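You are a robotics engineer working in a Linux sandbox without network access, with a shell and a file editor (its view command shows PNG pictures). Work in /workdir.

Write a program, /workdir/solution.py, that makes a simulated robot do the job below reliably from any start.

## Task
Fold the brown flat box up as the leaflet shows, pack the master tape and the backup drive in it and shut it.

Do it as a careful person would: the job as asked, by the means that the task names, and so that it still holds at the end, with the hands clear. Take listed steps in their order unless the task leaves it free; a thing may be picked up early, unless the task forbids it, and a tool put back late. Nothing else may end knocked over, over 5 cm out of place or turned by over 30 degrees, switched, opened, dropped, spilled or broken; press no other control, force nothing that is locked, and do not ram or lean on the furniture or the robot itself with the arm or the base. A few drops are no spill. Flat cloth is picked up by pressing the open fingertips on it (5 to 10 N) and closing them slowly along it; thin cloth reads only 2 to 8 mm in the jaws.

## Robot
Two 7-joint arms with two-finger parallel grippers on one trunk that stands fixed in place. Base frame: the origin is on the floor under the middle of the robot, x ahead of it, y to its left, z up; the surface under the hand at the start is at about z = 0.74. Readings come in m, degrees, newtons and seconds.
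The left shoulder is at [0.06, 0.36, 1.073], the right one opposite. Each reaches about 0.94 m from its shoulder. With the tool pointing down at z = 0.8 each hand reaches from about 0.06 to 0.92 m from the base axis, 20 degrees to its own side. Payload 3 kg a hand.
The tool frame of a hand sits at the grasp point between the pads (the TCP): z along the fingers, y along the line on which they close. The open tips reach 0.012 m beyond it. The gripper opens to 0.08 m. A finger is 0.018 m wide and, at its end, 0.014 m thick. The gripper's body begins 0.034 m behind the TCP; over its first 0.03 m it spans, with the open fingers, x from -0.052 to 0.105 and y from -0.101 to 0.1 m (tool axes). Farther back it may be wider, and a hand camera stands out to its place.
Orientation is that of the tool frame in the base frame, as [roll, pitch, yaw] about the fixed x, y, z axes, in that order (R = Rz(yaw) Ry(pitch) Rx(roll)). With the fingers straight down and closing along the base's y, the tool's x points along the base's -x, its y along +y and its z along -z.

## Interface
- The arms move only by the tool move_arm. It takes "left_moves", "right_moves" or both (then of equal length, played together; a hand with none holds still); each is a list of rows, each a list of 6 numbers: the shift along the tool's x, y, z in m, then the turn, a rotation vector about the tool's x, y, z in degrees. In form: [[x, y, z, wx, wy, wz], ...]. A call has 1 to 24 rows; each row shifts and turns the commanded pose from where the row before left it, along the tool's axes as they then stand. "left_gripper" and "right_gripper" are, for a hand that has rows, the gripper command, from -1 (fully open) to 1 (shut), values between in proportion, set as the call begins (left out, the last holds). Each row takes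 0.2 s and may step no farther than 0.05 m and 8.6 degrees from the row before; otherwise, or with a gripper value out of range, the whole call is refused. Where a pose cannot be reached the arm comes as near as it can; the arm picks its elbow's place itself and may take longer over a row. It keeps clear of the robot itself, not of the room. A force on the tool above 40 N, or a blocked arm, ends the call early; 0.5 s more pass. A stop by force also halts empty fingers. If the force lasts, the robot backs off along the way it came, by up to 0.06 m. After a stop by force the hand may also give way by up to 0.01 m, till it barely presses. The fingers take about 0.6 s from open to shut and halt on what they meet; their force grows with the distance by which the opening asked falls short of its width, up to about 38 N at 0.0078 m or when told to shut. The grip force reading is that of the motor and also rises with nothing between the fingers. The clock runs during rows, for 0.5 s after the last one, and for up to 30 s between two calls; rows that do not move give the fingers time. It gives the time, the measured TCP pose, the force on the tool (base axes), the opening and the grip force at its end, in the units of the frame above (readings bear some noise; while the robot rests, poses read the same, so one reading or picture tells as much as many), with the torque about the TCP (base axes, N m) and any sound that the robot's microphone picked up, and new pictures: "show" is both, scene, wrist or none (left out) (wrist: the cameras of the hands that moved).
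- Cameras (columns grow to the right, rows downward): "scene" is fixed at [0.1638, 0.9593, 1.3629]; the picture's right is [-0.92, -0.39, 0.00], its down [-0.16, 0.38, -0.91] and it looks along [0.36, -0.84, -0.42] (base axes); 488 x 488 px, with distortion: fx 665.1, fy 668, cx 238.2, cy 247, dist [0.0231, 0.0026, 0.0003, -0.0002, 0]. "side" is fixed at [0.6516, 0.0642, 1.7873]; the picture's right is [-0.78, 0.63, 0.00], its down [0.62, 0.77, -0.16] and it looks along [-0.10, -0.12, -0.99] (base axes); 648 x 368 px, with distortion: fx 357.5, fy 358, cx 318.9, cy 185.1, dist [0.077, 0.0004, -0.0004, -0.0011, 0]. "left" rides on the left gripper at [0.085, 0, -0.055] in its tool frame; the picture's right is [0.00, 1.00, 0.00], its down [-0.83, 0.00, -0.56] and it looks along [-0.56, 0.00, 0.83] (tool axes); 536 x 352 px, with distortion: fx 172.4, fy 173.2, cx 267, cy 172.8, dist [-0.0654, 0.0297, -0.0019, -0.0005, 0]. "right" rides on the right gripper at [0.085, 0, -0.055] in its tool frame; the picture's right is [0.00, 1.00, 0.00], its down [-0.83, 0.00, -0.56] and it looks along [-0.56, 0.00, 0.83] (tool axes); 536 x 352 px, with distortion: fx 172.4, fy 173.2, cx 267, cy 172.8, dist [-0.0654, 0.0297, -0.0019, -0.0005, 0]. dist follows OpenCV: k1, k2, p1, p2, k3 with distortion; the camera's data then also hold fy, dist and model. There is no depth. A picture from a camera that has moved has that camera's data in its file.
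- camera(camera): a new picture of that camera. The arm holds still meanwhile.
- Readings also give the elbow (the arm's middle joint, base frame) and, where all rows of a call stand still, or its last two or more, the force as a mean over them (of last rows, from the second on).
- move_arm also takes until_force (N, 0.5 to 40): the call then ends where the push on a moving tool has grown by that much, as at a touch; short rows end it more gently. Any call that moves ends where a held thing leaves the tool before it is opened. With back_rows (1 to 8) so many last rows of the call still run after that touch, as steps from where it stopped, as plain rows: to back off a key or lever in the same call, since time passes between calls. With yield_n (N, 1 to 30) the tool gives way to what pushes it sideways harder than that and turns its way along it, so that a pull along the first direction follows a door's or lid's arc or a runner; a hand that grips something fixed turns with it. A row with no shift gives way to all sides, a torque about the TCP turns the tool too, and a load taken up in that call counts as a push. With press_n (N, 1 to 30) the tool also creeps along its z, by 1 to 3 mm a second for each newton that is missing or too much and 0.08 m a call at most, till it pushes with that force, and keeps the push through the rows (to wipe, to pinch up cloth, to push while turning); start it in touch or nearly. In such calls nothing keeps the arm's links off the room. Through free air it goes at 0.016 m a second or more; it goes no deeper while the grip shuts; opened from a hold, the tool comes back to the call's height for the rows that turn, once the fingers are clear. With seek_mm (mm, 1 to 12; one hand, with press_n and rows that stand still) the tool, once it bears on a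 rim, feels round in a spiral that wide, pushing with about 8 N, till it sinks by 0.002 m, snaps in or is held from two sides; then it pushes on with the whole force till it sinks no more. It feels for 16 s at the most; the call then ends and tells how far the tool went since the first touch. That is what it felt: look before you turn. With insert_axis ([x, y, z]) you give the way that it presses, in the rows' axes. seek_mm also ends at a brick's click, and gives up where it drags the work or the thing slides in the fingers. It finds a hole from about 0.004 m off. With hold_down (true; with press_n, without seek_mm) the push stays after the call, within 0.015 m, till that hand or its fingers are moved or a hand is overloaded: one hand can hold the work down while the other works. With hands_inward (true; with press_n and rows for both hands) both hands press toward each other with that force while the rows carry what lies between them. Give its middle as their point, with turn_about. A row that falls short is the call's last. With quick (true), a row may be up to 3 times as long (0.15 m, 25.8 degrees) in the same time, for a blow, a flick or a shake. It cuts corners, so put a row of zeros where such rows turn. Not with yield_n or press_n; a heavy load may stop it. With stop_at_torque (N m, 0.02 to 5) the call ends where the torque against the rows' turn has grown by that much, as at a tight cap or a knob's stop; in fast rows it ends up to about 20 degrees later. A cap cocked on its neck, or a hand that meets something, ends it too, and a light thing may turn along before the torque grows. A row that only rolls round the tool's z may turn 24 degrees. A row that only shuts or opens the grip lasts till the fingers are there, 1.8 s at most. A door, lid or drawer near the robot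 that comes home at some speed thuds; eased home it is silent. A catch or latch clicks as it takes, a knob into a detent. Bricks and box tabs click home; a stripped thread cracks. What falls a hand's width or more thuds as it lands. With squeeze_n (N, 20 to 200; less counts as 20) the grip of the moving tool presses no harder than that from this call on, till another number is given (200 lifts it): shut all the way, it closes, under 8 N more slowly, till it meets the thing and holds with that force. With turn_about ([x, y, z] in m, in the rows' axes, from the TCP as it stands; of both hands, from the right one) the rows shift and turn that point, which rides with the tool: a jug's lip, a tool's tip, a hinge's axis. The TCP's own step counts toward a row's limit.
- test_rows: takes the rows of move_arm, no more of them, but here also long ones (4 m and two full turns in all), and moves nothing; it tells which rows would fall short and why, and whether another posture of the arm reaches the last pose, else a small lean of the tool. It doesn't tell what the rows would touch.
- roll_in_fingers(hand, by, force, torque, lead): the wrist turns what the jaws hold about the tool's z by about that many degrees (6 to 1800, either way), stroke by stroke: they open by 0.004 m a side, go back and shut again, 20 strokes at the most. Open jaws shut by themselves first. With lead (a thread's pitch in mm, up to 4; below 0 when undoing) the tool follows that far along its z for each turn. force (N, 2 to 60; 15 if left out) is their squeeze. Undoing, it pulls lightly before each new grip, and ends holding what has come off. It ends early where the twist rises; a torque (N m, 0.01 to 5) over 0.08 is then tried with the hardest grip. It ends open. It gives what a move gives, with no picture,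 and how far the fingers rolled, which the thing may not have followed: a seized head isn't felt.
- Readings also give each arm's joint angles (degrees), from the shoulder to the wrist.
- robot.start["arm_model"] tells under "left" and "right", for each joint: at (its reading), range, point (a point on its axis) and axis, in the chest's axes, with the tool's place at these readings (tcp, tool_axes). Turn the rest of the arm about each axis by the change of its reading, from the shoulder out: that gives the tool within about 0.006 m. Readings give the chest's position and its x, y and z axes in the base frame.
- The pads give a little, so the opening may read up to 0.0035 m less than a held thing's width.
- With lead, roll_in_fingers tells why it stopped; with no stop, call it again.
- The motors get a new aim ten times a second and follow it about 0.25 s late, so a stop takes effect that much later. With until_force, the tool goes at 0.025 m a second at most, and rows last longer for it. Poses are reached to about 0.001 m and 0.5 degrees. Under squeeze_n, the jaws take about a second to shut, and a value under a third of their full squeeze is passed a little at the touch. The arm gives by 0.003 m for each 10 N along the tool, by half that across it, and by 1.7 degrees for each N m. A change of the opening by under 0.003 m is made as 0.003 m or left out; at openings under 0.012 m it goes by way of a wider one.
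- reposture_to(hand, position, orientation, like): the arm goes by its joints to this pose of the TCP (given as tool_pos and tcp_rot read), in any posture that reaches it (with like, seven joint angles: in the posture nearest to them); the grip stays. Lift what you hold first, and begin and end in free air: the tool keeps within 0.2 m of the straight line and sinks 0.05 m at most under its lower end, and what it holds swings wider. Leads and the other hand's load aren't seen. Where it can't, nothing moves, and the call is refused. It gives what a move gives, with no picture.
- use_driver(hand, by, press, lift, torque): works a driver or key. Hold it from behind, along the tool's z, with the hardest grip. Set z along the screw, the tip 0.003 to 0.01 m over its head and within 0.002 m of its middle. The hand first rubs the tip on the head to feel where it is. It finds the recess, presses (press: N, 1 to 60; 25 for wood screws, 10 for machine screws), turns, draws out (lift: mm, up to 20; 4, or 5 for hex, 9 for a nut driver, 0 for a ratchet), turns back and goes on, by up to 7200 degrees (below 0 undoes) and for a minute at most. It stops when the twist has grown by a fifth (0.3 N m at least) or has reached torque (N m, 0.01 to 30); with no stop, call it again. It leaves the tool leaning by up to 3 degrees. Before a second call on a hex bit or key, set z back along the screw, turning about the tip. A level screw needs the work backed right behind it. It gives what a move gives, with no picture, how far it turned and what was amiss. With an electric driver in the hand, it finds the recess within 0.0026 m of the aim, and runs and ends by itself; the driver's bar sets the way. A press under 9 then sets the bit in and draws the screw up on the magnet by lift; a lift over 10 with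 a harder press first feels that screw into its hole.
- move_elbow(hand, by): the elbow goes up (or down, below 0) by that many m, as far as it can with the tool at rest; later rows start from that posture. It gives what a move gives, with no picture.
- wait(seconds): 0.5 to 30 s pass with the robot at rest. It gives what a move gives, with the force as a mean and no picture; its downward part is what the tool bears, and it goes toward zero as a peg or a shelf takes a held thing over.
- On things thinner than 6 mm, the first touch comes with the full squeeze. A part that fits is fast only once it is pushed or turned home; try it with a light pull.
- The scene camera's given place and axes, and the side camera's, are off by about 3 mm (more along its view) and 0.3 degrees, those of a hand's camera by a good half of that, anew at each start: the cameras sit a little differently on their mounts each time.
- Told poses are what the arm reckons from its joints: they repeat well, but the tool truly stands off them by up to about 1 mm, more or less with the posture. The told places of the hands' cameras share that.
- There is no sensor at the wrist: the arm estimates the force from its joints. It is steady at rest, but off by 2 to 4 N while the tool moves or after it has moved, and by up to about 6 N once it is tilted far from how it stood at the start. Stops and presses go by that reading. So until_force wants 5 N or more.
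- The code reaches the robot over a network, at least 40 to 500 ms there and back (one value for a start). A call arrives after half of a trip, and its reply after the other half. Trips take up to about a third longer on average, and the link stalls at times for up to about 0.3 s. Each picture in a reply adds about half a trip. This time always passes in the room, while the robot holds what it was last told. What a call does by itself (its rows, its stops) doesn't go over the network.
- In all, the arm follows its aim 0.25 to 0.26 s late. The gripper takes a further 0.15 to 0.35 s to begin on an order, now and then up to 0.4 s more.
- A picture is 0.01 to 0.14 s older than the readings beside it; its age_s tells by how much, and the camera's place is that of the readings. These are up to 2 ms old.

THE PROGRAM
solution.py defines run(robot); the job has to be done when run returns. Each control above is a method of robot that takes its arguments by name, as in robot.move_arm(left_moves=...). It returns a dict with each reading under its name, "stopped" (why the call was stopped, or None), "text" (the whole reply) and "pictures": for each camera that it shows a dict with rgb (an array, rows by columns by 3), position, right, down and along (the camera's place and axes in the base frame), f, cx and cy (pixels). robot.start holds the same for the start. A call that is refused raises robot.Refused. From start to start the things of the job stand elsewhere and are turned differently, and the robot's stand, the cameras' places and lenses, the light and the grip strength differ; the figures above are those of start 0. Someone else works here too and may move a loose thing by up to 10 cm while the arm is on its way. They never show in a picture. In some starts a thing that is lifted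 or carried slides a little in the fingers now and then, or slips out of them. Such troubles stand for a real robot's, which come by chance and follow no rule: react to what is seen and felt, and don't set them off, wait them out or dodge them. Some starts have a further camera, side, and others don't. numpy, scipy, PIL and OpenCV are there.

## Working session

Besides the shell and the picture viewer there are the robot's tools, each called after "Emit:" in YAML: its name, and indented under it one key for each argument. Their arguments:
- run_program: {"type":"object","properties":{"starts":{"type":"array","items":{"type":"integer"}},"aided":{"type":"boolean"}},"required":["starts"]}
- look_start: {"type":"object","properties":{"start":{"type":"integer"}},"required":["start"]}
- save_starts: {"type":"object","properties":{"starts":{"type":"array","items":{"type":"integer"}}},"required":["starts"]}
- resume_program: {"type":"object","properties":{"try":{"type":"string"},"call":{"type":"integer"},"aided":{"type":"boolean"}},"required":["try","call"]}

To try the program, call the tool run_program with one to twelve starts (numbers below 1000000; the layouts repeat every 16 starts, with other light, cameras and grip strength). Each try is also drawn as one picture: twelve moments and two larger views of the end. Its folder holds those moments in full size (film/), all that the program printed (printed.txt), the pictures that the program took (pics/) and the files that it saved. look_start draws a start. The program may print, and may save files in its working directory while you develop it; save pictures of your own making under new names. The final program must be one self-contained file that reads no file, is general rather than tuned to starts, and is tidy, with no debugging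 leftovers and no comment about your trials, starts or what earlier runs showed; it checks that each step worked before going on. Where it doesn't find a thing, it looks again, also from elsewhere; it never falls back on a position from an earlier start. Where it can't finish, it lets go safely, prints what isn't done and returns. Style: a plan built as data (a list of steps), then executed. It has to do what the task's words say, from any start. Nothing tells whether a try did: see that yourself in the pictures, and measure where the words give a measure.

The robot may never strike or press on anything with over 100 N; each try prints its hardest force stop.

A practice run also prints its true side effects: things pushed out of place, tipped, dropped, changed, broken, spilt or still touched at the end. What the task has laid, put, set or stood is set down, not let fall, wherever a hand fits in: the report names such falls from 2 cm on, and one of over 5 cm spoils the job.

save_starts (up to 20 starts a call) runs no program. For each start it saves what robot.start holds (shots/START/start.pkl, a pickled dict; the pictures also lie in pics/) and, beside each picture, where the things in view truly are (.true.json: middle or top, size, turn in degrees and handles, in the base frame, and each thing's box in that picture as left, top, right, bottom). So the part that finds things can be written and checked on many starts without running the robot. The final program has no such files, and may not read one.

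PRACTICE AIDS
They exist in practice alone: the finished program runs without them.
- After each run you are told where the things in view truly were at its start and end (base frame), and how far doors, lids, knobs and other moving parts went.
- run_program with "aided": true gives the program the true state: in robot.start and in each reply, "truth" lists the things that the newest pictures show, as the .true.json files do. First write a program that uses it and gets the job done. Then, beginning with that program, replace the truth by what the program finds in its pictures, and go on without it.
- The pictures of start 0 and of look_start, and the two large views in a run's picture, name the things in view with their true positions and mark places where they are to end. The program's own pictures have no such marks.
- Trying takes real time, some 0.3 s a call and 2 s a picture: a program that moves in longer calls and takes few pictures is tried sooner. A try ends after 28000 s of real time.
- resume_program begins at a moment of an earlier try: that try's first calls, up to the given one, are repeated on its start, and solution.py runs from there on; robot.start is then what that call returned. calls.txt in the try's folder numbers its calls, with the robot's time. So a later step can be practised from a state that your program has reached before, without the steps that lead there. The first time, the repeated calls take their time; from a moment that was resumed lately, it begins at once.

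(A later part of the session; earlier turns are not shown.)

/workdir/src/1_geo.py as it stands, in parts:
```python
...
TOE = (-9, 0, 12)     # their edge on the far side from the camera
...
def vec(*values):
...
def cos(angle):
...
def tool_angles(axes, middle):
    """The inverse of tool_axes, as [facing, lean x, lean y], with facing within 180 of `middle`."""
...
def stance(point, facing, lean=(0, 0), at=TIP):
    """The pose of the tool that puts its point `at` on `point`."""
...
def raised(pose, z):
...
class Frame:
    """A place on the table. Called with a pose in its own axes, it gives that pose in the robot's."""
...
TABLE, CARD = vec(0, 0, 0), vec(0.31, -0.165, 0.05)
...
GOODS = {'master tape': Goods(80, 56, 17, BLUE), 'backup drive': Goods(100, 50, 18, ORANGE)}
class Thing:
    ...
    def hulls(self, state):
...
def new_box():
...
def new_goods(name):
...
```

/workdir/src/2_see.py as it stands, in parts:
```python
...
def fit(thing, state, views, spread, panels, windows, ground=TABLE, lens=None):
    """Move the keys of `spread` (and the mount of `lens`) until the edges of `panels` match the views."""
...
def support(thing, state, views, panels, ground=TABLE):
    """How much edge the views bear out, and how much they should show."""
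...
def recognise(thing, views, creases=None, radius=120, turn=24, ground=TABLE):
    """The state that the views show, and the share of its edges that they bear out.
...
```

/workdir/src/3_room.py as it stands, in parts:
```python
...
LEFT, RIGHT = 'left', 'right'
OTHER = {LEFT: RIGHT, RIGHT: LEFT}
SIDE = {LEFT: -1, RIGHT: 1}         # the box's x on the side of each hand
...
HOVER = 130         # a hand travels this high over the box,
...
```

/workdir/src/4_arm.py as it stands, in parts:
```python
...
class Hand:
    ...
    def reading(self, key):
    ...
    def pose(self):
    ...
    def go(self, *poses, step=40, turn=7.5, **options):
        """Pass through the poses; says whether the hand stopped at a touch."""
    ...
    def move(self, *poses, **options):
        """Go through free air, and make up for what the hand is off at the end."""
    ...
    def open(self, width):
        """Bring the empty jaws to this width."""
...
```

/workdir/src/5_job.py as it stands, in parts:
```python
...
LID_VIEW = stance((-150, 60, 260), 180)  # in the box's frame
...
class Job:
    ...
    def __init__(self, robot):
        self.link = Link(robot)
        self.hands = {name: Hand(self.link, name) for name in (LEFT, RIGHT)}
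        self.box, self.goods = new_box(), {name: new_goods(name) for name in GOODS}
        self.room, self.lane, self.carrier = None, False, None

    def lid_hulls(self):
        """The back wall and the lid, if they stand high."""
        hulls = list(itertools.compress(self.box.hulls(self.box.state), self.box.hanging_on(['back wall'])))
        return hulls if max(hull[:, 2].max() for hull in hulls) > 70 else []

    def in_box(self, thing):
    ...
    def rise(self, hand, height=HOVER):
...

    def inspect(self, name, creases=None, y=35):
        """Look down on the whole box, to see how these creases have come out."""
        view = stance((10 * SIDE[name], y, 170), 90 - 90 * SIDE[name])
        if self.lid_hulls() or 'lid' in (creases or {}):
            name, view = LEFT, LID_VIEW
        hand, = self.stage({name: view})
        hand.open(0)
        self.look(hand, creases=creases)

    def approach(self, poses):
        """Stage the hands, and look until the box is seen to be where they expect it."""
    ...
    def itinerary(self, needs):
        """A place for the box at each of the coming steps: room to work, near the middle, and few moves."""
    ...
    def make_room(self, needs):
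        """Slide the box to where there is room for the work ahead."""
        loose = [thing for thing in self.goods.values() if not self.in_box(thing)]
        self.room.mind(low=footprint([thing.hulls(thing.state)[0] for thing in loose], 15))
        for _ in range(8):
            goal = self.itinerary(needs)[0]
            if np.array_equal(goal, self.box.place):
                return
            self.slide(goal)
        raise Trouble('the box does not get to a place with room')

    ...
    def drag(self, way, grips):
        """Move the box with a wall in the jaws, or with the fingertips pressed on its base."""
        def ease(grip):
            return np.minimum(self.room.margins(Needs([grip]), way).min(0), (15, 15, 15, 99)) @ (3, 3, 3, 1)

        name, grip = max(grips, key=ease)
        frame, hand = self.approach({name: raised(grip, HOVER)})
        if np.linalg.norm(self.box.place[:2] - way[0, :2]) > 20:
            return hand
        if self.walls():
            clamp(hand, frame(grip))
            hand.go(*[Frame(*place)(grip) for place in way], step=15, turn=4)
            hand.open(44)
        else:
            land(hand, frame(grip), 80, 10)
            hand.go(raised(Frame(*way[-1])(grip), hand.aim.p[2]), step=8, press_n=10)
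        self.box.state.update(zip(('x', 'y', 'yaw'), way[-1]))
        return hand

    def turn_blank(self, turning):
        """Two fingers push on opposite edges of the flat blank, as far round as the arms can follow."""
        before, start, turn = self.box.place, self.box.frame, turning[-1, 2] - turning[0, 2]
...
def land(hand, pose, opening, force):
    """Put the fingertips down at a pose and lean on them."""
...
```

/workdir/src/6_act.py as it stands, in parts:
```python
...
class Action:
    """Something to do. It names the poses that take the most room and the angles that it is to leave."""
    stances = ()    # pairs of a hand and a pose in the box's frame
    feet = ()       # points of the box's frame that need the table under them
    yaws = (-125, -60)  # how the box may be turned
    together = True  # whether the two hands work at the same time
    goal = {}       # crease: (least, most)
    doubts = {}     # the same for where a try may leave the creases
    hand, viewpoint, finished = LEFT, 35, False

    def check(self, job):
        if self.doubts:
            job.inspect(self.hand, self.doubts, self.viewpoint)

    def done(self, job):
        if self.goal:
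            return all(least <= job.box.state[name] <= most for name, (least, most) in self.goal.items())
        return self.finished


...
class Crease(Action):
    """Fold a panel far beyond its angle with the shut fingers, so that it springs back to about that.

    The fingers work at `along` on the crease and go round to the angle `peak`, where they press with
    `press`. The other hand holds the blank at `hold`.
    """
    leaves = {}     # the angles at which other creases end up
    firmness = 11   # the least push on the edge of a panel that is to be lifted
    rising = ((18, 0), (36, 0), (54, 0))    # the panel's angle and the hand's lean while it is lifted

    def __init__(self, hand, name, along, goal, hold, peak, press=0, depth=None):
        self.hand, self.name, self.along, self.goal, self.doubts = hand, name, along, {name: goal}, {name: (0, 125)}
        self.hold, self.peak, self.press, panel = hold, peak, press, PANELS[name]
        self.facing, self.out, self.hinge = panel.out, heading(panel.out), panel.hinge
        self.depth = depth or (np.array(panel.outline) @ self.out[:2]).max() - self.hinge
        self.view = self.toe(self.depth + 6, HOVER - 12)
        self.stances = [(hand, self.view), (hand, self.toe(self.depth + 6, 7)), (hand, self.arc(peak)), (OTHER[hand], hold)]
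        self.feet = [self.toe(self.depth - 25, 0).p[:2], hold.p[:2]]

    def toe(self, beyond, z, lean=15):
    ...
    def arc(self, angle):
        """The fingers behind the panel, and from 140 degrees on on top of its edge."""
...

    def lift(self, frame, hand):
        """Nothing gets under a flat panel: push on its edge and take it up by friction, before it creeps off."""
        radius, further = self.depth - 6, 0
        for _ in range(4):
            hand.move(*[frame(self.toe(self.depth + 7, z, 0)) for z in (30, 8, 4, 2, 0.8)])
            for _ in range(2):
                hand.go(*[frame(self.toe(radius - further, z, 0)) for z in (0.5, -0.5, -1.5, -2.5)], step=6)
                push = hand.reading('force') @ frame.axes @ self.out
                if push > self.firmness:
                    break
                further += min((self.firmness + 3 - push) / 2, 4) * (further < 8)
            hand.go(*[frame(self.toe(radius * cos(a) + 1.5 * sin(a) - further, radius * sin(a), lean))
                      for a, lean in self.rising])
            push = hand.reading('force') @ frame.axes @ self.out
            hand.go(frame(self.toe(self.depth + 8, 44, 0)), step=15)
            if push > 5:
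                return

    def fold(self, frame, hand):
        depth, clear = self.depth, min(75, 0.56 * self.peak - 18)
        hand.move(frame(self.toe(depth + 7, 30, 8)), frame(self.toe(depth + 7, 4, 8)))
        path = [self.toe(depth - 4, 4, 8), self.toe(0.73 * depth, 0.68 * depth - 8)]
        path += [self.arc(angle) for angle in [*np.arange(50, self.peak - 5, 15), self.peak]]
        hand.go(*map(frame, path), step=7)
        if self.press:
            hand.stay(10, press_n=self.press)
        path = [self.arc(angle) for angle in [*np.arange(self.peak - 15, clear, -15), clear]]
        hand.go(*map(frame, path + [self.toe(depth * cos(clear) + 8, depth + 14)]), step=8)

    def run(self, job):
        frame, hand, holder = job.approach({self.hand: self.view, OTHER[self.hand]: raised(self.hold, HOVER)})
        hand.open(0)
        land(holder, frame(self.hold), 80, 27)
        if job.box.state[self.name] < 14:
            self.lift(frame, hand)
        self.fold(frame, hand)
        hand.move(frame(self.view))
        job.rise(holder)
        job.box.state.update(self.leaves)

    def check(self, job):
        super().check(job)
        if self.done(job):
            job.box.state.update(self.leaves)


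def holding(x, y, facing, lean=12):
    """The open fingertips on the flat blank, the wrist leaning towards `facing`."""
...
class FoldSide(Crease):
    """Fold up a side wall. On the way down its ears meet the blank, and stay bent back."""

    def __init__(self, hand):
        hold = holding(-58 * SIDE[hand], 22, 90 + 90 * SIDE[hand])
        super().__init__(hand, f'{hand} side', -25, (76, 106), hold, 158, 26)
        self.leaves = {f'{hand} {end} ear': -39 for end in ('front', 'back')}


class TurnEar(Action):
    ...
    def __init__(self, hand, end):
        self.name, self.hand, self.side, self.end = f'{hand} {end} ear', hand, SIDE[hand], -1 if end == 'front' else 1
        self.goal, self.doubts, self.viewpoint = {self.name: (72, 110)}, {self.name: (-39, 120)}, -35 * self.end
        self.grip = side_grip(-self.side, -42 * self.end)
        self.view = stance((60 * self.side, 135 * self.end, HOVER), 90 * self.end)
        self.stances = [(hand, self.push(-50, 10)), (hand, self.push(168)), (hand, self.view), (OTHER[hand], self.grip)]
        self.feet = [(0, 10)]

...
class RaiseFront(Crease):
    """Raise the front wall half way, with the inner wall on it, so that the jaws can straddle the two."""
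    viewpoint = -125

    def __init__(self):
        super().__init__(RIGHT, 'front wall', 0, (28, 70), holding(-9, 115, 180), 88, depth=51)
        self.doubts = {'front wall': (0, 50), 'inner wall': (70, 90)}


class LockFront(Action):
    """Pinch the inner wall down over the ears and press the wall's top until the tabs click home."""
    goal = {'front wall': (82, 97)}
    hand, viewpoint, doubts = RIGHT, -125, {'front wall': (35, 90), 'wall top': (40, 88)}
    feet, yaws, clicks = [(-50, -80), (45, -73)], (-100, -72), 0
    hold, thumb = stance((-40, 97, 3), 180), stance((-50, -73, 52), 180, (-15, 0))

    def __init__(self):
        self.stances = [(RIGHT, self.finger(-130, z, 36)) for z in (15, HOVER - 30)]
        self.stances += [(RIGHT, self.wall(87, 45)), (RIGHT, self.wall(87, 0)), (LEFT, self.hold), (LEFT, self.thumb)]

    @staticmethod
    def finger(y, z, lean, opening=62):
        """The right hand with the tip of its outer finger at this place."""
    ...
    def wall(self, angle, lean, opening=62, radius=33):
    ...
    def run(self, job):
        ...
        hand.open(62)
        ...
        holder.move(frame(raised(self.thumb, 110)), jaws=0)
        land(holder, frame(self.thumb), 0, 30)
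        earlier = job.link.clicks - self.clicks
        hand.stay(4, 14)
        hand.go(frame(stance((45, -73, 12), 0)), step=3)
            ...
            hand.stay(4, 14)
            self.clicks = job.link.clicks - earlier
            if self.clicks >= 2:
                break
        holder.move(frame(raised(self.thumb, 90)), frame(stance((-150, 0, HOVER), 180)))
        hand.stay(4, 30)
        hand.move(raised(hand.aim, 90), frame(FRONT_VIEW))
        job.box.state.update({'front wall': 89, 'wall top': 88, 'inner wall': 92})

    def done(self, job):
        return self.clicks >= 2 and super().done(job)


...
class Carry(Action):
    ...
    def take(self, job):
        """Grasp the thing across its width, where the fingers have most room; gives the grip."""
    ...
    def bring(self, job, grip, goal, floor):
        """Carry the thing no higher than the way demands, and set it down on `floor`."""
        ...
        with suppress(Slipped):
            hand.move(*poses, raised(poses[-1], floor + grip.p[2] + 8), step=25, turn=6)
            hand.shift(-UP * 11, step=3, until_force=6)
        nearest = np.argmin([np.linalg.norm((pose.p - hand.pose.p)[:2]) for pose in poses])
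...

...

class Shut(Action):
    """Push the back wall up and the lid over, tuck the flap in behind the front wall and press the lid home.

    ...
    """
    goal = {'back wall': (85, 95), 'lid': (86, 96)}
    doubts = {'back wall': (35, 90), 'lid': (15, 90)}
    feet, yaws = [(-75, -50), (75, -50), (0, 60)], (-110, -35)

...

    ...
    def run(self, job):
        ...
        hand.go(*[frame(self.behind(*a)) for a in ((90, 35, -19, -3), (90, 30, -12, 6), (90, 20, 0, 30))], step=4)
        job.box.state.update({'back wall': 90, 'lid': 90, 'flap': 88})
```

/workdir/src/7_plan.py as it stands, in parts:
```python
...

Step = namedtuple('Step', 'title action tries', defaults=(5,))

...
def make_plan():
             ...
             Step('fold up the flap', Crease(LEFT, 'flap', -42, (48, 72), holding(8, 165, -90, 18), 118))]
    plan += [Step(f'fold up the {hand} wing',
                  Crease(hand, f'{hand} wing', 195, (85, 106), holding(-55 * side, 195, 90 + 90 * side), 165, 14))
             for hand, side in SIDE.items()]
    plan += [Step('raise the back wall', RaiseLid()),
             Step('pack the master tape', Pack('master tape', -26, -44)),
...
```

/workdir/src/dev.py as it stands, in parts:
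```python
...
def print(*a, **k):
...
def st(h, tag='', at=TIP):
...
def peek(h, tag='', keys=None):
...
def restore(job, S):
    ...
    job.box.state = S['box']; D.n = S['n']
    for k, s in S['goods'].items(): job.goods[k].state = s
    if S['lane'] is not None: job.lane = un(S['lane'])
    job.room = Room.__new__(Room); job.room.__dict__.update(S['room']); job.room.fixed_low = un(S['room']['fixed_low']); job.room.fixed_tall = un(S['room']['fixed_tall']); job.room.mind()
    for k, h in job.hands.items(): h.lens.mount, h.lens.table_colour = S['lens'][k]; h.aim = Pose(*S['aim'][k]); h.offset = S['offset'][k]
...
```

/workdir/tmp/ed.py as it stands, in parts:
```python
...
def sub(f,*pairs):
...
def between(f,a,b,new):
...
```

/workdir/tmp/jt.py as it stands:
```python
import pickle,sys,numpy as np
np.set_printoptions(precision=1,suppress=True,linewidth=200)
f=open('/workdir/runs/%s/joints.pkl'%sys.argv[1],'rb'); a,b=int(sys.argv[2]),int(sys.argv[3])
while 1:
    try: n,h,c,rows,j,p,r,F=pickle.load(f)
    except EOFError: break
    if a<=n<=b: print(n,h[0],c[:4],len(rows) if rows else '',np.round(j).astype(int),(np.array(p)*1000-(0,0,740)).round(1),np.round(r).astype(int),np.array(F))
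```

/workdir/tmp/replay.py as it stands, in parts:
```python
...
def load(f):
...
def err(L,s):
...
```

```bash
cd /workdir; cat tmp/reroom.py | head -20; cat tmp/ed.py; cat > tmp/evg.py <<'E'
import sys,glob; sys.path.insert(0,'/workdir/tmp')
from replay import *
import reroom
fs=[f for f in sorted(glob.glob('/workdir/runs/10[1-9]*/look_*_[mb]a[sc].pkl'))]
out=[]
for f in fs:
    L=pickle.load(open(f,'rb'))
    if L['ground'][0]==0 or len(L['views'])>1: continue
    L,t,vs=load(f); T=L['truth']
    s,q=recognise(t,vs,L['creases'],L['radius'],L['turn'],L['ground'])
    tr={**s,'x':T['x'],'y':T['y'],'yaw':T['yaw']}; ev=np.ones(1,bool)
    s2=fit(t,tr,vs,{'x':10,'y':10,'yaw':5},ev,(3,2),CARD)
    print(f[14:],'q%.2f'%q,err(L,s),support(t,s,vs,ev,CARD),'| from truth',err(L,s2),support(t,s2,vs,ev,CARD))
E
python3 tmp/evg.py 2>&1 | head -40
```

```text
import sys; sys.path.insert(0,'/workdir/tmp')
from maps import *
def views_of(L):
    vs=[]
    for (pic,tool,op),mount,tc in L['views']:
        l=Lens(); l.mount=mount; l.table_colour=tc
        if abs(pic['position'][2])<3: pic={**pic,'position':vec(*pic['position'])*1000-UP*740}; tool=(tool[0]-UP*740,tool[1])
        vs.append(View({**pic,'rgb':cv2.imdecode(pic['rgb'],1)},l,Pose(*tool),op))
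    return vs
def reroom(d):
    snaps=sorted(glob.glob(d+'/snap*')); S=pickle.load(open(snaps[1],'rb')); 
    L=pickle.load(open(d+'/look_%04d_box.pkl'%S['n'],'rb')); vs=views_of(L)
    for s in (S['box'],*S['goods'].values()): s['z']=0
    if S['room']['shoulders']['left'][2]>700: 1/0
    box=new_box(); box.state=S['box']; goods={k:new_goods(k) for k in GOODS}
    for k in goods: goods[k].state=S['goods'][k]
    r=Room(vs,box,goods.values(),S['room']['shoulders']); return S,r,box,goods,vs
if __name__=='__main__':
    ims=[]
    for d in sys.argv[2:]:
import sys
def sub(f,*pairs):
    p='/workdir/src/'+f if not f.startswith('/') else f
    import glob; p=glob.glob(p+'*')[0]; s=open(p).read()
    for a,b in zip(pairs[::2],pairs[1::2]):
        if a not in s: print('MISSING in',f,':',a[:70]); continue
        s=s.replace(a,b)
    open(p,'w').write(s)
def between(f,a,b,new):
    import glob; p=glob.glob(('' if f[0]=='/' else '/workdir/src/')+f+'*')[0]; s=open(p).read(); i=s.index(a); j=s.index(b,i) if b else len(s)
    open(p,'w').write(s[:i]+new+s[j:])
101_start10/look_0788_mas.pkl q0.62 [4.9 2.5 0.4] [25.2 40.8] | from truth [1.6 1.  1.4] [24.1 41. ]
101_start10/look_0808_bac.pkl q0.86 [-1.2 -0.2 -1.1] [37.8 44.1] | from truth [-1.3 -0.3 -1.1] [37.8 44.1]
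104_start17/look_0523_mas.pkl q0.68 [4.7 2.  0.6] [27.5 40.7] | from truth [2.5 1.  0.6] [27.1 40.8]
104_start17/look_0544_bac.pkl q0.87 [-0.6 -0.1 -0.3] [38.9 44.6] | from truth [-0.6 -0.1 -0.3] [38.9 44.6]
104_start18/look_0560_mas.pkl q0.65 [ 4.1  1.4 -0.1] [26.5 40.6] | from truth [ 2.4  0.3 -0.6] [25.4 40.8]
104_start18/look_0583_bac.pkl q0.88 [-1.6 -0.8 -0.2] [39.3 44.5] | from truth [-1.5 -0.8 -0.2] [39.5 44.5]
104_start19/look_0557_mas.pkl q0.67 [ 3.6  0.7 -0.4] [27.3 40.8] | from truth [ 2.6  0.1 -0.4] [26.8 40.9]
104_start19/look_0602_bac.pkl q0.86 [ 3.   1.2 -0.3] [43.6 50.8] | from truth [ 2.8  1.1 -0.3] [43.5 50.8]
104_start21/look_0613_mas.pkl q0.64 [2.4 3.3 5.5] [25.8 40.7] | from truth [ 2.7  0.  -0.2] [25.6 40.8]
104_start21/look_0621_mas.pkl q0.87 [-0.6 -1.   1. ] [33.8 38.7] | from truth [-0.5 -0.9  0.3] [34.1 38.7]
104_start21/look_0635_mas.pkl q0.73 [ 4.1 -8.4  0.7] [15.5 21.2] | from truth [ 4.  -8.1  0.2] [13.8 19.9]
104_start21/look_0643_mas.pkl q0.90 [-0.5 -0.7 -0.2] [35.  38.9] | from truth [-0.5 -0.7 -0.3] [35.  38.9]
104_start21/look_0657_mas.pkl q0.73 [ 3.2 -6.9  4.2] [15.4 21.3] | from truth [ 3.  -7.4  0.1] [14.5 20.4]
104_start21/look_0665_mas.pkl q0.90 [-1.  -0.6  0.1] [35.2 38.9] | from truth [-1.  -0.6 -0.2] [35.1 38.9]
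104_start21/look_0679_mas.pkl q0.73 [ 3.4 -7.2  0.3] [15.  20.7] | from truth [ 3.3 -7.   0.2] [14.8 20.5]
104_start21/look_0687_mas.pkl q0.75 [5.2 2.8 0.5] [33.3 44.5] | from truth [ 0.4 -0.1  0.2] [33.4 45.1]
104_start21/look_0700_mas.pkl q0.73 [ 2.7 -5.2  5. ] [15.6 21.5] | from truth [ 2.4 -5.4 -0.1] [14.  19.9]
104_start25/look_0711_mas.pkl q0.67 [-1.3  8.1 -0.4] [27.5 40.9] | from truth [ 2.3  0.9 -0.7] [26.8 40.9]
104_start25/look_0719_mas.pkl q0.85 [-0.7  1.2  0.1] [33.  38.8] | from truth [-0.7  1.2  0.2] [33.  38.8]
104_start25/look_0733_mas.pkl q0.72 [ 1.7 -2.8  1.1] [17.3 24.2] | from truth [ 1.1 -2.   0.2] [17.  24.2]
104_start25/look_0741_mas.pkl q0.86 [-0.8  0.8  0.3] [33.4 38.9] | from truth [-0.8  0.8  0.2] [33.4 38.9]
104_start25/look_0755_mas.pkl q0.75 [ 1.7 -2.4  0.3] [18.3 24.3] | from truth [ 1.3 -1.7 -0. ] [18.2 24.3]
104_start25/look_0763_mas.pkl q0.85 [-1.2  1.4 -0. ] [33.2 38.9] | from truth [-1.2  1.4 -0.1] [33.2 38.9]
104_start25/look_0777_mas.pkl q0.78 [ 2.  -2.8 -0.2] [19.  24.4] | from truth [ 1.8 -2.4 -0.2] [18.9 24.4]
104_start25/look_0785_mas.pkl q0.85 [-0.5  0.9 -0.1] [33.2 38.9] | from truth [-0.5  0.9 -0.1] [33.2 38.9]
104_start25/look_0803_mas.pkl q0.66 [4.1 2.8 0.3] [26.9 40.7] | from truth [ 2.2  1.7 -0.2] [26.5 40.8]
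104_start25/look_0826_bac.pkl q0.89 [-1.5  0.3 -0.4] [39.  43.9] | from truth [-1.5  0.3 -0.4] [39.  43.9]
```

```bash
cd /workdir/tmp; cat > e1.py <<'E'
from ed import *
sub('5_',
"def inspect(self, name, creases=None, y=35):", "def inspect(self, name, creases=None, viewpoint=(10, 35)):",
"view = stance((10 * SIDE[name], y, 170), 90 - 90 * SIDE[name])", "view = stance((viewpoint[0] * SIDE[name], viewpoint[1], 170), 90 - 90 * SIDE[name])",
"self.box, self.goods = new_box(), {name: new_goods(name) for name in GOODS}\n", "self.box = new_box()\n        self.goods = {name: new_goods(name) for name in GOODS}  # those that are not yet packed\n",
"""        for _ in range(8):
            goal = self.itinerary(needs)[0]
            if np.array_equal(goal, self.box.place):
""","""        for _ in range(14):
            goal = self.itinerary(needs)[0]
            if np.array_equal(goal, self.box.place) or self.box.state['back wall'] > 45:
""",
"""            hand.open(44)
        else:
            land(hand, frame(grip), 80, 10)
            hand.go(raised(Frame(*way[-1])(grip), hand.aim.p[2]), step=8, press_n=10)
        self.box.state.update(zip(('x', 'y', 'yaw'), way[-1]))
        return hand
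""","""            hand.open(44)
            self.box.state.update(zip(('x', 'y', 'yaw'), way[-1]))
        else:
            land(hand, frame(grip), 80, 10)
            with suppress(Trouble):  # if the blank catches, the rest of the way is left for the next go
                hand.go(raised(Frame(*way[-1])(grip), hand.aim.p[2]), step=8, press_n=10)
            self.box.state.update(zip('xy', frame.origin + hand.pose.p - frame(grip).p))
        return hand
""")
sub('6_',
"""    hand, viewpoint, finished = LEFT, 35, False

    def check(self, job):
        if self.doubts:
            job.inspect(self.hand, self.doubts, self.viewpoint)
""","""    leaves = {}     # the angles that creases have once the goal is reached
    hand, viewpoint, finished = LEFT, (10, 35), False

    def check(self, job):
        if self.doubts:
            job.inspect(self.hand, self.doubts, self.viewpoint)
        if self.done(job):
            job.box.state.update(self.leaves)
""",
"    leaves = {}     # the angles at which other creases end up\n","    berth = 7       # how far beyond the panel's edge the fingers come down\n",
"self.stances = [(hand, self.view), (hand, self.toe(self.depth + 6, 7)), (hand, self.arc(peak)), (OTHER[hand], hold)]",
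"self.stances = [(hand, pose) for pose in (self.view, self.toe(self.depth + self.berth, 7), self.arc(peak))]\n        self.stances.append((OTHER[hand], hold))",
"""    def lift(self, frame, hand):
""","""    def descent(self, heights, lean):
        \"\"\"The way down to the panel's edge, slow at its end.\"\"\"
        return ([self.toe(self.depth + self.berth, z, lean) for z in (48, 14)]
                + [self.toe(self.depth + 7, z, lean) for z in heights])

    def lift(self, frame, hand):
""",
"hand.move(*[frame(self.toe(self.depth + 7, z, 0)) for z in (30, 8, 4, 2, 0.8)])","hand.move(*map(frame, self.descent((8, 4, 2, 0.8), 0)))",
"""            push = hand.reading('force') @ frame.axes @ self.out
            hand.go(frame(self.toe(self.depth + 8, 44, 0)), step=15)
            if push > 5:
                return
""","""            load = np.linalg.norm(hand.reading('force'))
            hand.go(frame(self.toe(self.depth + 8, 48, 0)), step=15)
            if load > 5.5:
                return
""",
"hand.move(frame(self.toe(depth + 7, 30, 8)), frame(self.toe(depth + 7, 4, 8)))","hand.move(*map(frame, self.descent((8, 5, 4), 8)))",
"""        job.box.state.update(self.leaves)

    def check(self, job):
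        super().check(job)
        if self.done(job):
            job.box.state.update(self.leaves)

""","""        job.box.state.update(self.leaves)

""",
'''and stay bent back."""

    def __init__(self, hand):''','''and stay bent back."""
    viewpoint = (70, 20)

    def __init__(self, hand):''',
"{self.name: (-39, 120)}, -35 * self.end","{self.name: (-39, 120)}, (10, -35 * self.end)",
"    viewpoint = -125\n","    viewpoint, berth = (10, -125), 34\n",
"""    goal = {'front wall': (82, 97)}
    hand, viewpoint, doubts = RIGHT, -125, {'front wall': (35, 90), 'wall top': (40, 88)}
    feet, yaws, clicks = [(-50, -80), (45, -73)], (-100, -72), 0
""","""    goal, doubts = {'front wall': (72, 100)}, {'front wall': (35, 90), 'wall top': (40, 88)}
    leaves = {'front wall': 89, 'wall top': 85, 'inner wall': 95, 'left side': 90, 'right side': 90,
              'left front ear': 90, 'right front ear': 90}
    hand, viewpoint, feet, yaws = RIGHT, (10, -125), [(-50, -80), (45, -73)], (-100, -72)
    earlier = np.inf  # the clicks that were heard before the tabs came near their slots
""",
"""        land(holder, frame(self.thumb), 0, 30)
        earlier = job.link.clicks - self.clicks
""","""        land(holder, frame(self.thumb), 0, 18)
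        self.earlier = min(self.earlier, job.link.clicks)
""",
"""            self.clicks = job.link.clicks - earlier
            if self.clicks >= 2:
""","""            if job.link.clicks >= self.earlier + 2:
""",
"job.box.state.update({'front wall': 89, 'wall top': 88, 'inner wall': 92})","job.box.state.update(self.leaves)",
"""        return self.clicks >= 2 and super().done(job)
""","""        return job.link.clicks >= self.earlier + 2 and super().done(job)


class FoldWing(Crease):
    \"\"\"Fold up a wing of the lid a little beyond square, so that it will pass inside the side wall.\"\"\"
    viewpoint = (70, 110)

    def __init__(self, hand):
        hold = holding(-55 * SIDE[hand], 195, 90 + 90 * SIDE[hand])
        super().__init__(hand, f'{hand} wing', 195, (85, 120), hold, 165, 14)
        self.leaves = {self.name: 95}
""",
"""            hand.move(*poses, raised(poses[-1], floor + grip.p[2] + 8), step=25, turn=6)
""","""            hand.move(*poses, step=25, turn=6)
            hand.move(raised(poses[-1], floor + grip.p[2] + 8), step=5)
""")
between('6_',"    def done(self, job):\n        thing = job.goods[self.name]\n        corners","class Shut",'''    def extent(self, job):
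        """The least and the most x that the thing takes up in the box."""
        thing, frame = job.goods[self.name], job.box.frame
        across = (thing.hulls(thing.state)[0] - frame.origin) @ frame.axes[:, 0]
        return across.min(), across.max()

    def run(self, job):
        job.approach({LEFT: LID_VIEW})
        thing, frame, (least, most) = job.goods[self.name], job.box.frame, self.extent(job)
        if not job.in_box(thing) or most - least > self.size.width + 25 or most > 50:
            grip = self.take(job)
            yaw = job.box.state['yaw'] - 90 - tool_angles(grip.axes, 90)[0]
            if not self.bring(job, grip, vec(*frame(stance((self.x, 0, 0), 0)).p[:2], yaw), 3):
                return
        if self.rest != self.x:
            hand, end = job.hands[self.hand], self.rest + self.size.width / 2 + 14.5
            start = self.extent(job)[1] + 21
            job.rise(hand)
            hand.open(0)
            hand.move(*[frame(stance((start, 0, z), -90)) for z in (HOVER - 12, 30, 8)])
            hand.go(*[frame(stance((x, 0, 8), -90)) for x in (end, end + 6)], step=5)
            thing.state.update(zip('xy', frame(stance((self.rest, 0, 0), 0)).p))

    def check(self, job):
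        super().check(job)
        leaves_room = len(job.goods) == 1 or self.extent(job)[1] < self.rest + self.size.width / 2 + 10
        self.finished = job.in_box(job.goods[self.name]) and leaves_room
        if self.finished:
            del job.goods[self.name]


''')
sub('7_',"defaults=(5,)","defaults=(8,)",
"""    plan += [Step(f'fold up the {hand} wing',
                  Crease(hand, f'{hand} wing', 195, (85, 106), holding(-55 * side, 195, 90 + 90 * side), 165, 14))
             for hand, side in SIDE.items()]
""","""    plan += [Step(f'fold up the {hand} wing', FoldWing(hand)) for hand in SIDE]
""")
sub('dev',"    for k, s in S['goods'].items(): job.goods[k].state = s\n","    for k, s in S['goods'].items(): job.goods[k].state = s\n    job.goods = {k: t for k, t in job.goods.items() if k in S['goods']}\n")
E
python3 e1.py; cd ../src; ./mk.py; cat > ../tmp/evs.py <<'E'
import sys,glob; sys.path.insert(0,'/workdir/tmp')
from replay import *
for f in sorted(glob.glob('/workdir/runs/10[3-9]*/look_*_box.pkl')):
    L=pickle.load(open(f,'rb'))
    if not L['creases'] or 'lid' not in L['creases'] or L['creases']['lid'][1]<80 or len(L['views'])>1: continue
    L,t,vs=load(f); t.state.update(LockFront.leaves); t.state.update({'left wing':95,'right wing':95})
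    s,q=recognise(t,vs,L['creases'],L['radius'],L['turn'],L['ground'])
    print(f[14:],'q%.2f'%q,err(L,s),'was q%.2f'%L['q'],err(L,L['got']))
E
python3 ../tmp/evs.py; cat tr.py
```

```text
1796 lines
103_start10/look_0850_box.pkl q0.91 [ 1.1 -0.4  0.2] back wall 86/87  lid 97/95 was q0.92 [ 0.1 -0.8  0.1] back wall 85/87  lid 98/95
103_start10/look_0873_box.pkl q0.92 [0.7 0.6 0.1] back wall 86/87  lid 96/95 was q0.93 [-0.4 -0.1  0. ] back wall 85/87  lid 98/95
103_start10/look_0896_box.pkl q0.91 [ 0.9  0.2 -0.2] back wall 86/87  lid 96/95 was q0.70 [ 5.3  3.8 -0.4] back wall 94/87  lid 90/95
104_start17/look_0586_box.pkl q0.95 [1.1 0.3 0. ] back wall 89/89  lid 94/92 was q0.96 [ 0.5 -0.1  0. ] back wall 88/89  lid 95/92
104_start18/look_0611_box.pkl q0.95 [-1.  -1.3  0.1] back wall 88/90  lid 94/91 was q0.90 [ 0.6 -0.5 -0.1] back wall 91/90  lid 92/91
104_start19/look_0645_box.pkl q0.94 [ 1.1 -2.2  0.5] back wall 88/90  lid 95/92 was q0.74 [ 1.8 -1.5  0.5] back wall 89/90  lid 79/92
104_start19/look_0665_box.pkl q0.93 [ 0.9 -1.5  0.3] back wall 85/87  lid 97/95 was q0.72 [ 2.2 -0.5  0.4] back wall 87/87  lid 77/95
104_start19/look_0685_box.pkl q0.90 [ 1.4 -2.5  0.2] back wall 85/87  lid 97/95 was q0.72 [ 3.2 -1.   0.2] back wall 88/87  lid 76/95
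104_start19/look_0705_box.pkl q0.91 [ 0.8 -2.7  0.2] back wall 85/87  lid 97/95 was q0.72 [ 2.7 -0.9  0.4] back wall 89/87  lid 75/95
104_start19/look_0725_box.pkl q0.93 [ 0.9 -2.4 -0. ] back wall 85/87  lid 97/95 was q0.73 [ 2.8 -0.7  0.1] back wall 89/87  lid 76/95
104_start25/look_0867_box.pkl q0.83 [ 0.1 -0.6 -0.3] back wall 51/51  lid 45/46 was q0.66 [ 0.3 -0.4 -0.4] back wall 52/51  lid 44/46
104_start25/look_0909_box.pkl q0.96 [-0.1 -0.8 -0. ] back wall 86/88  lid 95/92 was q0.91 [1.9 1.9 0.1] back wall 91/88  lid 91/92
_send=Hand.send
def send(self,rows,jaws=None,**o):
    try: return _send(self,rows,jaws,**o)
    finally:
        if getattr(D,'tr',0) and self.pose.p[2]<40:
            p=D.job.box.frame.local(self.pose); log('   ',self.name[0],p.p+p.axes@TIP,tool_angles(p.axes,0)[1:],'F',D.job.box.frame.axes.T@self.reading('force'),'w%.1f g%.0f'%(self.opening,self.reading('grip_force')), 'P' if 'press_n' in o else '')
Hand.send=send
def traced(cls):
    f=cls.run
    def g(self,job):
        D.tr=1
        try: f(self,job)
        finally: D.tr=0
    cls.run=g
```

```bash
cd /workdir/tmp; cat > e2.py <<'E'
from ed import *
sub('5_',"or self.box.state['back wall'] > 45:","or self.lid_slope() > 110:",
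"""    def lid_hulls(self):""","""    def lid_slope(self):
        return self.box.state['back wall'] + self.box.state['lid']

    def lid_hulls(self):""")
sub('6_',"goal = {'back wall': (85, 95), 'lid': (86, 96)}","goal = {'back wall': (81, 98), 'lid': (84, 102)}",
"""        job.box.state.update({'back wall': 90, 'lid': 90, 'flap': 88})
""","""        job.box.state.update({'back wall': 90, 'lid': 90})

    def done(self, job):
        return job.lid_slope() > 177 and super().done(job)
""",
"    doubts = {'back wall': (35, 90), 'lid': (15, 90)}\n","    doubts = {'back wall': (35, 90), 'lid': (15, 90)}\n")
E
python3 e2.py; cd ../src; cat > y.py <<'E'
_fold=Crease.fold
def fold(self, frame, hand):
    if self.name!='inner wall': return _fold(self,frame,hand)
    K=['FW','WT','IW']; peek(hand,'lifted',K)
    depth, clear = self.depth, min(75, 0.56 * self.peak - 18)
    hand.move(*map(frame, self.descent((8, 5, 4), 8)))
    path = [self.toe(depth - 4, 4, 8), self.toe(0.73 * depth, 0.68 * depth - 8)]
    path += [self.arc(angle) for angle in [*np.arange(50, self.peak - 5, 15), self.peak]]
    hand.go(*map(frame, path), step=7); st(hand,'peak',TOE); peek(hand,'',K)
    for angle in [*np.arange(self.peak - 15, clear, -15), clear]:
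        hand.go(frame(self.arc(angle)),step=8); st(hand,str(angle),TOE); peek(hand,'',K)
    hand.go(frame(self.toe(depth * cos(clear) + 8, depth + 14)), step=8); peek(hand,'',K)
Crease.fold=fold
E
./mk.py RESUME=104_start20:235 LAST=15 EXTRA=y.py
```

```text
1815 lines
```

Emit:
resume_program:
  try: "104_start20"
  call: 235
  aided: true

```text
start 20: the program ran to its end; ended at 776 s after 188 calls; force stops 1, the hardest at 40 N; side effects: none; picture: runs/105_start20/film.png
truly, at the start (base frame, m): brown flat box middle [0.399, -0.129, 0.741], turned -87.0 degrees; master tape middle [0.345, 0.124, 0.748], turned 133.0 degrees; brown flat box inside top [0.401, -0.129, 0.743], turned -87.0 degrees; backup drive middle [0.634, 0.173, 0.749], turned -158.0 degrees; leaflet middle [0.58, -0.523, 0.873], turned -106.0 degrees; white strip knob middle [0.528, 0.278, 0.749], turned -65.0 degrees; yellow key cap middle [0.528, 0.226, 0.747], turned -78.0 degrees; brown strip knob middle [0.468, 0.226, 0.749], turned -80.0 degrees; orange fader cap middle [0.468, 0.278, 0.748], turned -105.0 degrees; green strip knob middle [0.528, 0.33, 0.749], turned -45.0 degrees; red key cap middle [0.468, 0.33, 0.747], turned -78.0 degrees; purple strip knob middle [0.408, 0.278, 0.749], turned -110.0 degrees; brown strip knob middle [0.408, 0.33, 0.749], turned -125.0 degrees; brown flat box right lid wing middle [0.598, -0.216, 0.741], turned to 0.0 degrees (shut 90.0, open 0.0); brown flat box right back ear middle [0.503, -0.231, 0.741], turned to 0.0 degrees (shut 90.0, open 0.0); brown flat box right side middle [0.405, -0.237, 0.741], turned to 0.0 degrees (shut 90.0, open 0.0)
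truly, at the end (base frame, m): brown flat box middle [0.519, 0.002, 0.742], turned -85.0 degrees; master tape middle [0.34, 0.28, 0.748], turned 179.0 degrees; brown flat box inside top [0.52, 0.002, 0.743], turned -85.0 degrees; backup drive middle [0.339, 0.54, 0.749], turned 150.0 degrees; brown flat box wall top middle [0.445, -0.005, 0.785], turned to 84.4 degrees (shut 90.0, open 0.0); brown flat box front wall middle [0.442, -0.005, 0.763], turned to 89.3 degrees (shut 90.0, open 0.0); brown flat box inner wall middle [0.449, -0.005, 0.764], turned to 94.6 degrees (shut 90.0, open 0.0); brown flat box right front ear middle [0.451, -0.064, 0.763], turned to 89.5 degrees (shut 90.0, open 0.0); brown flat box left front ear middle [0.44, 0.055, 0.763], turned to 89.5 degrees (shut 90.0, open 0.0); brown flat box right side middle [0.527, -0.085, 0.763], turned to 88.9 degrees (shut 90.0, open 0.0); brown flat box left side middle [0.511, 0.088, 0.763], turned to 88.9 degrees (shut 90.0, open 0.0); brown flat box right back ear middle [0.601, -0.054, 0.763], turned to 81.4 degrees (shut 90.0, open 0.0); brown flat box left back ear middle [0.59, 0.071, 0.763], turned to 81.5 degrees (shut 90.0, open 0.0); brown flat box back wall middle [0.617, 0.011, 0.742], turned to -0.1 degrees (shut 90.0, open 0.0); brown strip knob middle [0.468, 0.226, 0.749], turned -80.0 degrees; yellow key cap middle [0.528, 0.226, 0.747], turned -78.0 degrees
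truly, parts that move: brown flat box right lid wing turns from 90 (shut) to 0 (open) degrees: 0 at the start, 0 to 0.1 on the way, 0.1 at the end; brown flat box right back ear turns from 90 (shut) to 0 (open) degrees: 0 at the start, -78.9 to 160.7 on the way, 81.4 at the end; brown flat box right side turns from 90 (shut) to 0 (open) degrees: 0 at the start, -0.1 to 161.5 on the way, 88.9 at the end; brown flat box lid turns from 90 (shut) to 0 (open) degrees: 0 at the start, -0.1 to 0.1 on the way, 0 at the end; brown flat box right front ear turns from 90 (shut) to 0 (open) degrees: -0 at the start, -78.9 to 160.5 on the way, 89.5 at the end; brown flat box front wall turns from 90 (shut) to 0 (open) degrees: -0 at the start, -0.3 to 90.4 on the way, 89.3 at the end; brown flat box wall top turns from 90 (shut) to 0 (open) degrees: -0 at the start, -0 to 84.4 on the way, 84.4 at the end; brown flat box inner wall turns from 90 (shut) to 0 (open) degrees: -0 at the start, -0 to 110.3 on the way, 94.6 at the end
  the right hand stopped in row 1 (left hand): the force on the tool passed its 
the box is done
```

```bash
cd /workdir; W=150 ./L | head -60
```

```text
== runs/105_start20
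235 ## crease the inner wall [470s]
242 see box 1 [522 8 -84] q0.85 err [0.9 0 -0.4] 
257 peek lifted 526 8 -85 FW=-0 WT=5 IW=31
259 peak r [-0.2 -80.4 11.9] F [0.5 -2.7 3.3] w0.0
260 peek 526 8 -85 FW=3 WT=81 IW=96
261 155 r [0.4 -82.8 21.6] F [-2 1.6 0.6] w0.0
262 peek 526 8 -85 FW=5 WT=70 IW=91
263 140 r [0.5 -89.4 30.5] F [-0.7 0.4 2.4] w0.0
264 peek 526 8 -85 FW=4 WT=62 IW=82
265 125 r [0.3 -107.7 32.2] F [-1.1 -0.1 0.3] w0.0
266 peek 526 8 -85 FW=8 WT=52 IW=65
267 110 r [0.3 -116.5 34.6] F [0.8 0.4 -0.6] w0.0
268 peek 526 8 -85 FW=8 WT=42 IW=53
269 95 r [0.5 -124.6 34.6] F [0.2 0.8 -0.1] w0.0
270 peek 526 8 -85 FW=8 WT=39 IW=50
271 80 r [-0.1 -133.9 33.1] F [0.1 2.1 -0.8] w0.0
272 peek 526 8 -85 FW=8 WT=39 IW=50
273 75 r [-0.1 -136 32.5] F [-0.3 2 -1.9] w0.0
274 peek 526 8 -85 FW=8 WT=39 IW=50
276 peek 526 8 -85 FW=8 WT=39 IW=50
285 see box 1 [525 9 -84] q0.86 err [0.7 0.7 0.6] FW 0/8 WT 8/39 IW 85/50 
285 ## raise the front wall [542s]
292 see box 1 [531 11 -82] q0.56 err [6.8 3.3 2.7] FW 0/8 WT 9/39 IW 85/50 
325 see box 1 [525 9 -85] q0.91 err [-1.6 1.1 0.4] FW 48/42 WT 9/38 IW 77/50 
325 ## lock the inner wall in its slots [613s]
329 see box 1 [525 9 -84] q0.83 err [-1.9 0.6 0.5] WT 9/38 IW 77/50 
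343 STOP in row 1 (left hand): the force on the tool passed its limit at 40 N (the readings are from after the stop); the commanded pose is now the me
343 ## the right hand stopped in row 1 (left hand): the force on the tool passed its limit at 4 [642s]
357 see box 2 [534 8 -84] q0.86 err [-0.3 -0.2 0.1] FW 47/42 WT 27/40 IW 75/53 
362 see box 1 [533 9 -84] q0.89 err [-1.2 1.4 0.1] FW 51/49 WT 23/40 IW 71/53 
362 -> NOT OK
362 ## lock the inner wall in its slots [678s]
362 place [532.8 9.4 -83.9] [-1 -5 99 13] -> 0:520,4,-85 min 9.0
367 see box 1 [533 10 -84] q0.70 err [-1.2 1.9 -0.5] WT 23/40 IW 71/53 
377 see box 1 [522 3 -85] q0.82 err [0.7 0.1 0.1] WT 23/40 IW 71/53 
384 see box 1 [519 3 -84] q0.83 err [-1.9 0.3 0.6] WT 23/40 IW 71/53 
415 SND heard: click, click
423 see box 1 [518 4 -85] q0.83 err [-0.7 1.7 0.3] FW 80/89 WT 30/84 
423 ## the box is done [776s]
423 real 524s
```

```bash
cd /workdir; python3 tmp/jt.py 105_start20 334 344 | cut -c1-3,4-12,40-130; python3 tmp/jt.py 105_start20 390 415 | cut -c1-3,4-12,40-130; cat > tmp/evi.py <<'E'
import sys,glob; sys.path.insert(0,'/workdir/tmp')
from replay import *
import time
for f in sorted(glob.glob('/workdir/runs/10[1-9]*/look_*_box.pkl')):
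    L=pickle.load(open(f,'rb'))
    if not L['creases'] or list(L['creases'])!=['inner wall'] or len(L['views'])>1: continue
    L,t,vs=load(f); L['creases']={'inner wall':(0,110),'wall top':(0,45),'front wall':(4,4)}; t0=time.time()
    s,q=recognise(t,vs,L['creases'],L['radius'],L['turn'],L['ground'])
    print(f[14:],'q%.2f'%q,err(L,s),'was q%.2f'%L['q'],L['got']['inner wall'].round(),'%.0fs'%(time.time()-t0))
E
python3 tmp/evi.py
```

```text
334 l move 221] [617.9  57.   15.2] [180   0  95] [-4.8  6.2 23.6]
335 l move 121] [618.   56.9  15.2] [180   0  95] [-4.2  4.8 25.3]
336 r move 8  54   38] [416.7 -47.2  43.7] [-144    0  -84] [ 1.7  1.2 -1.6]
337 r move 1   57   41] [461.4 -42.4  65.9] [-135    0  -84] [-1.7 -0.3 -2.8]
338 r move 2  58   41] [459.4 -42.7  63.7] [-135    0  -84] [ 0.2  0.2 -3. ]
339 r move 1  56   40] [457.3 -43.3  61.7] [-137    0  -84] [-0.4 -0.5 -3.3]
340 r move 2  52   35] [456.8 -42.8  59.3] [-142    0  -84] [-0.3 -0.1 -1.6]
341 r move 5  44   13] [461.  -42.1  52.3] [-160    0  -84] [ 0.8 -0.9  2.8]
342 r move 4-5] [462.2 -41.9  45.1] [-174    0  -84] [ 2.6 -0.2  6.5]
343 r move 3-5] [463.4 -41.7  44.5] [-174    0  -84] [ 1.   0.9 -0.8]
344 l move 221] [619.1  56.1  18.5] [-180    0   95] [ 1.7 -0.4  0.4]
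390 l move 320] [611.2  51.6  15.1] [180   0  96] [-4.1  4.3 21.9]
391 l move 120] [611.2  51.6  15. ] [180   0  96] [-4.9  4.8 24. ]
392 l move 120] [611.3  51.6  15. ] [180   0  96] [-5.6  5.4 26.4]
393 r move 8  53   40] [411.3 -52.   43.2] [-144    0  -84] [ 0.8  0.3 -0.1]
394 r move 1   55   43] [455.9 -47.7  65.2] [-135    0  -84] [-1.1  1.2 -1.5]
395 r move 2  56   43] [453.6 -48.   63.9] [-135    0  -84] [-0.2  0.6 -1. ]
396 r move 1  54   42] [451.7 -48.2  61.4] [-137    0  -84] [ 0.8  0.9 -0.9]
397 r move 2  51   37] [451.1 -47.9  59.6] [-142    0  -84] [ 0.2 -0.7 -1.1]
398 r move 514] [454.8 -47.4  52. ] [-160    0  -84] [0.1 0.  0.3]
399 r move 4-4] [456.1 -47.6  43.3] [-174    0  -85] [2.4 0.3 4.4]
400 r move 311] [454.1 -48.   38.1] [-180    0  -84] [3.9 0.5 3.9]
401 r move 310] [452.9 -48.5  32.8] [-180    0  -84] [7.8 1.3 3.9]
402 r move 110] [452.5 -48.5  32.6] [-180    0  -85] [6.5 1.1 3.6]
403 r move 410] [452.5 -48.5  32.6] [-180    0  -85] [6.9 0.  3.4]
404 l move 322] [610.9  52.3 109.8] [180   0  96] [ 2.1 -0.7 -0.2]
405 l move 5-6] [440.2  49.1 110.5] [180  15  96] [0.9 0.6 1.4]
406 l move 2-2] [440.5  49.2  71.7] [180  15  96] [-0.7  0.9  1.4]
407 l move 6-1] [440.4  49.1  62.3] [180  15  96] [-1.2 -0.3  1.8]
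408 l move 3-1] [440.5  49.   61.4] [180  15  96] [-2.   1.9 13.5]
409 l move 1-1] [440.6  48.9  61.4] [180  15  96] [-2.4  2.6 16.7]
410 r move 410] [450.2 -48.5  32.6] [180   0 -84] [-0.3 -0.7 -0.3]
411 r move 310] [450.1 -48.2  25.8] [180   0 -84] [-0.7 -1.2  0.2]
412 l move 3 0] [440.4  48.7  61.2] [180  15  96] [-3.3  4.7 27.9]
413 l move 1 0] [440.5  48.7  61.1] [180  15  96] [-3.7  5.5 33.3]
414 r move 510] [450.4 -49.2  26. ] [180   0 -85] [ 0.4 -0.2 -0.5]
415 r move 410] [450.4 -48.5  25.8] [180   0 -85] [ 0.1 -0.1 -0.9]
101_start0/look_0308_box.pkl q0.91 [-0.9  0.8 -0. ] inner wall 69/71  wall top 10/5  front wall 0/-0 was q0.91 70.0 3s
101_start10/look_0420_box.pkl q0.89 [0.1 1.1 0. ] inner wall 62/65  wall top 9/2  front wall 0/-0 was q0.89 64.0 3s
101_start10/look_0445_box.pkl q0.89 [-0.7  1.3  0. ] inner wall 63/67  wall top 11/2  front wall 0/-0 was q0.90 65.0 3s
101_start10/look_0482_box.pkl q0.90 [-0.   1.4  0.3] inner wall 63/70  wall top 14/2  front wall 0/-0 was q0.91 68.0 3s
104_start17/look_0278_box.pkl q0.87 [-0.5  1.5  0.5] inner wall 60/79  wall top 32/6  front wall 0/0 was q0.89 81.0 3s
104_start18/look_0264_box.pkl q0.89 [-0.8  0.   0.5] inner wall 0/1  wall top 0/1  front wall 4/1 was q0.90 5.0 3s
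104_start18/look_0309_box.pkl q0.89 [-0.6 -0.3  0.4] inner wall 58/80  wall top 34/6  front wall 4/6 was q0.87 82.0 3s
104_start19/look_0291_box.pkl q0.88 [0.3 0.3 0.5] inner wall 25/42  wall top 68/50  front wall 7/8 was q0.88 88.0 3s
104_start20/look_0267_box.pkl q0.88 [-0.9  0.8  0.6] inner wall 62/69  wall top 14/1  front wall 0/-0 was q0.89 67.0 3s
104_start21/look_0369_box.pkl q0.91 [-0.6  0.1  0.2] inner wall 47/39  wall top 2/4  front wall 1/1 was q0.90 48.0 3s
104_start21/look_0392_box.pkl q0.89 [-1.  -0.2  0.2] inner wall 60/81  wall top 31/4  front wall 0/0 was q0.90 80.0 3s
104_start22/look_0326_box.pkl q0.90 [0.2 0.8 0.2] inner wall 62/65  wall top 11/3  front wall 0/-0 was q0.91 65.0 3s
104_start25/look_0325_box.pkl q0.88 [-1.2  1.2 -0.1] inner wall 64/80  wall top 27/5  front wall 0/0 was q0.89 80.0 3s
104_start30/look_0265_box.pkl q0.88 [0.2 0.7 0.6] inner wall 0/-0  wall top 0/0  front wall 2/0 was q0.90 0.0 3s
104_start30/look_0298_box.pkl q0.87 [0.4 0.9 0.6] inner wall 0/-0  wall top 0/0  front wall 2/0 was q0.89 0.0 3s
104_start30/look_0325_box.pkl q0.87 [ 0.3 -0.2 -0.2] inner wall 61/81  wall top 31/5  front wall 0/0 was q0.89 82.0 3s
105_start20/look_0285_box.pkl q0.87 [-0.1  0.4  0.7] inner wall 25/50  wall top 64/39  front wall 11/8 was q0.86 85.0 3s
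```

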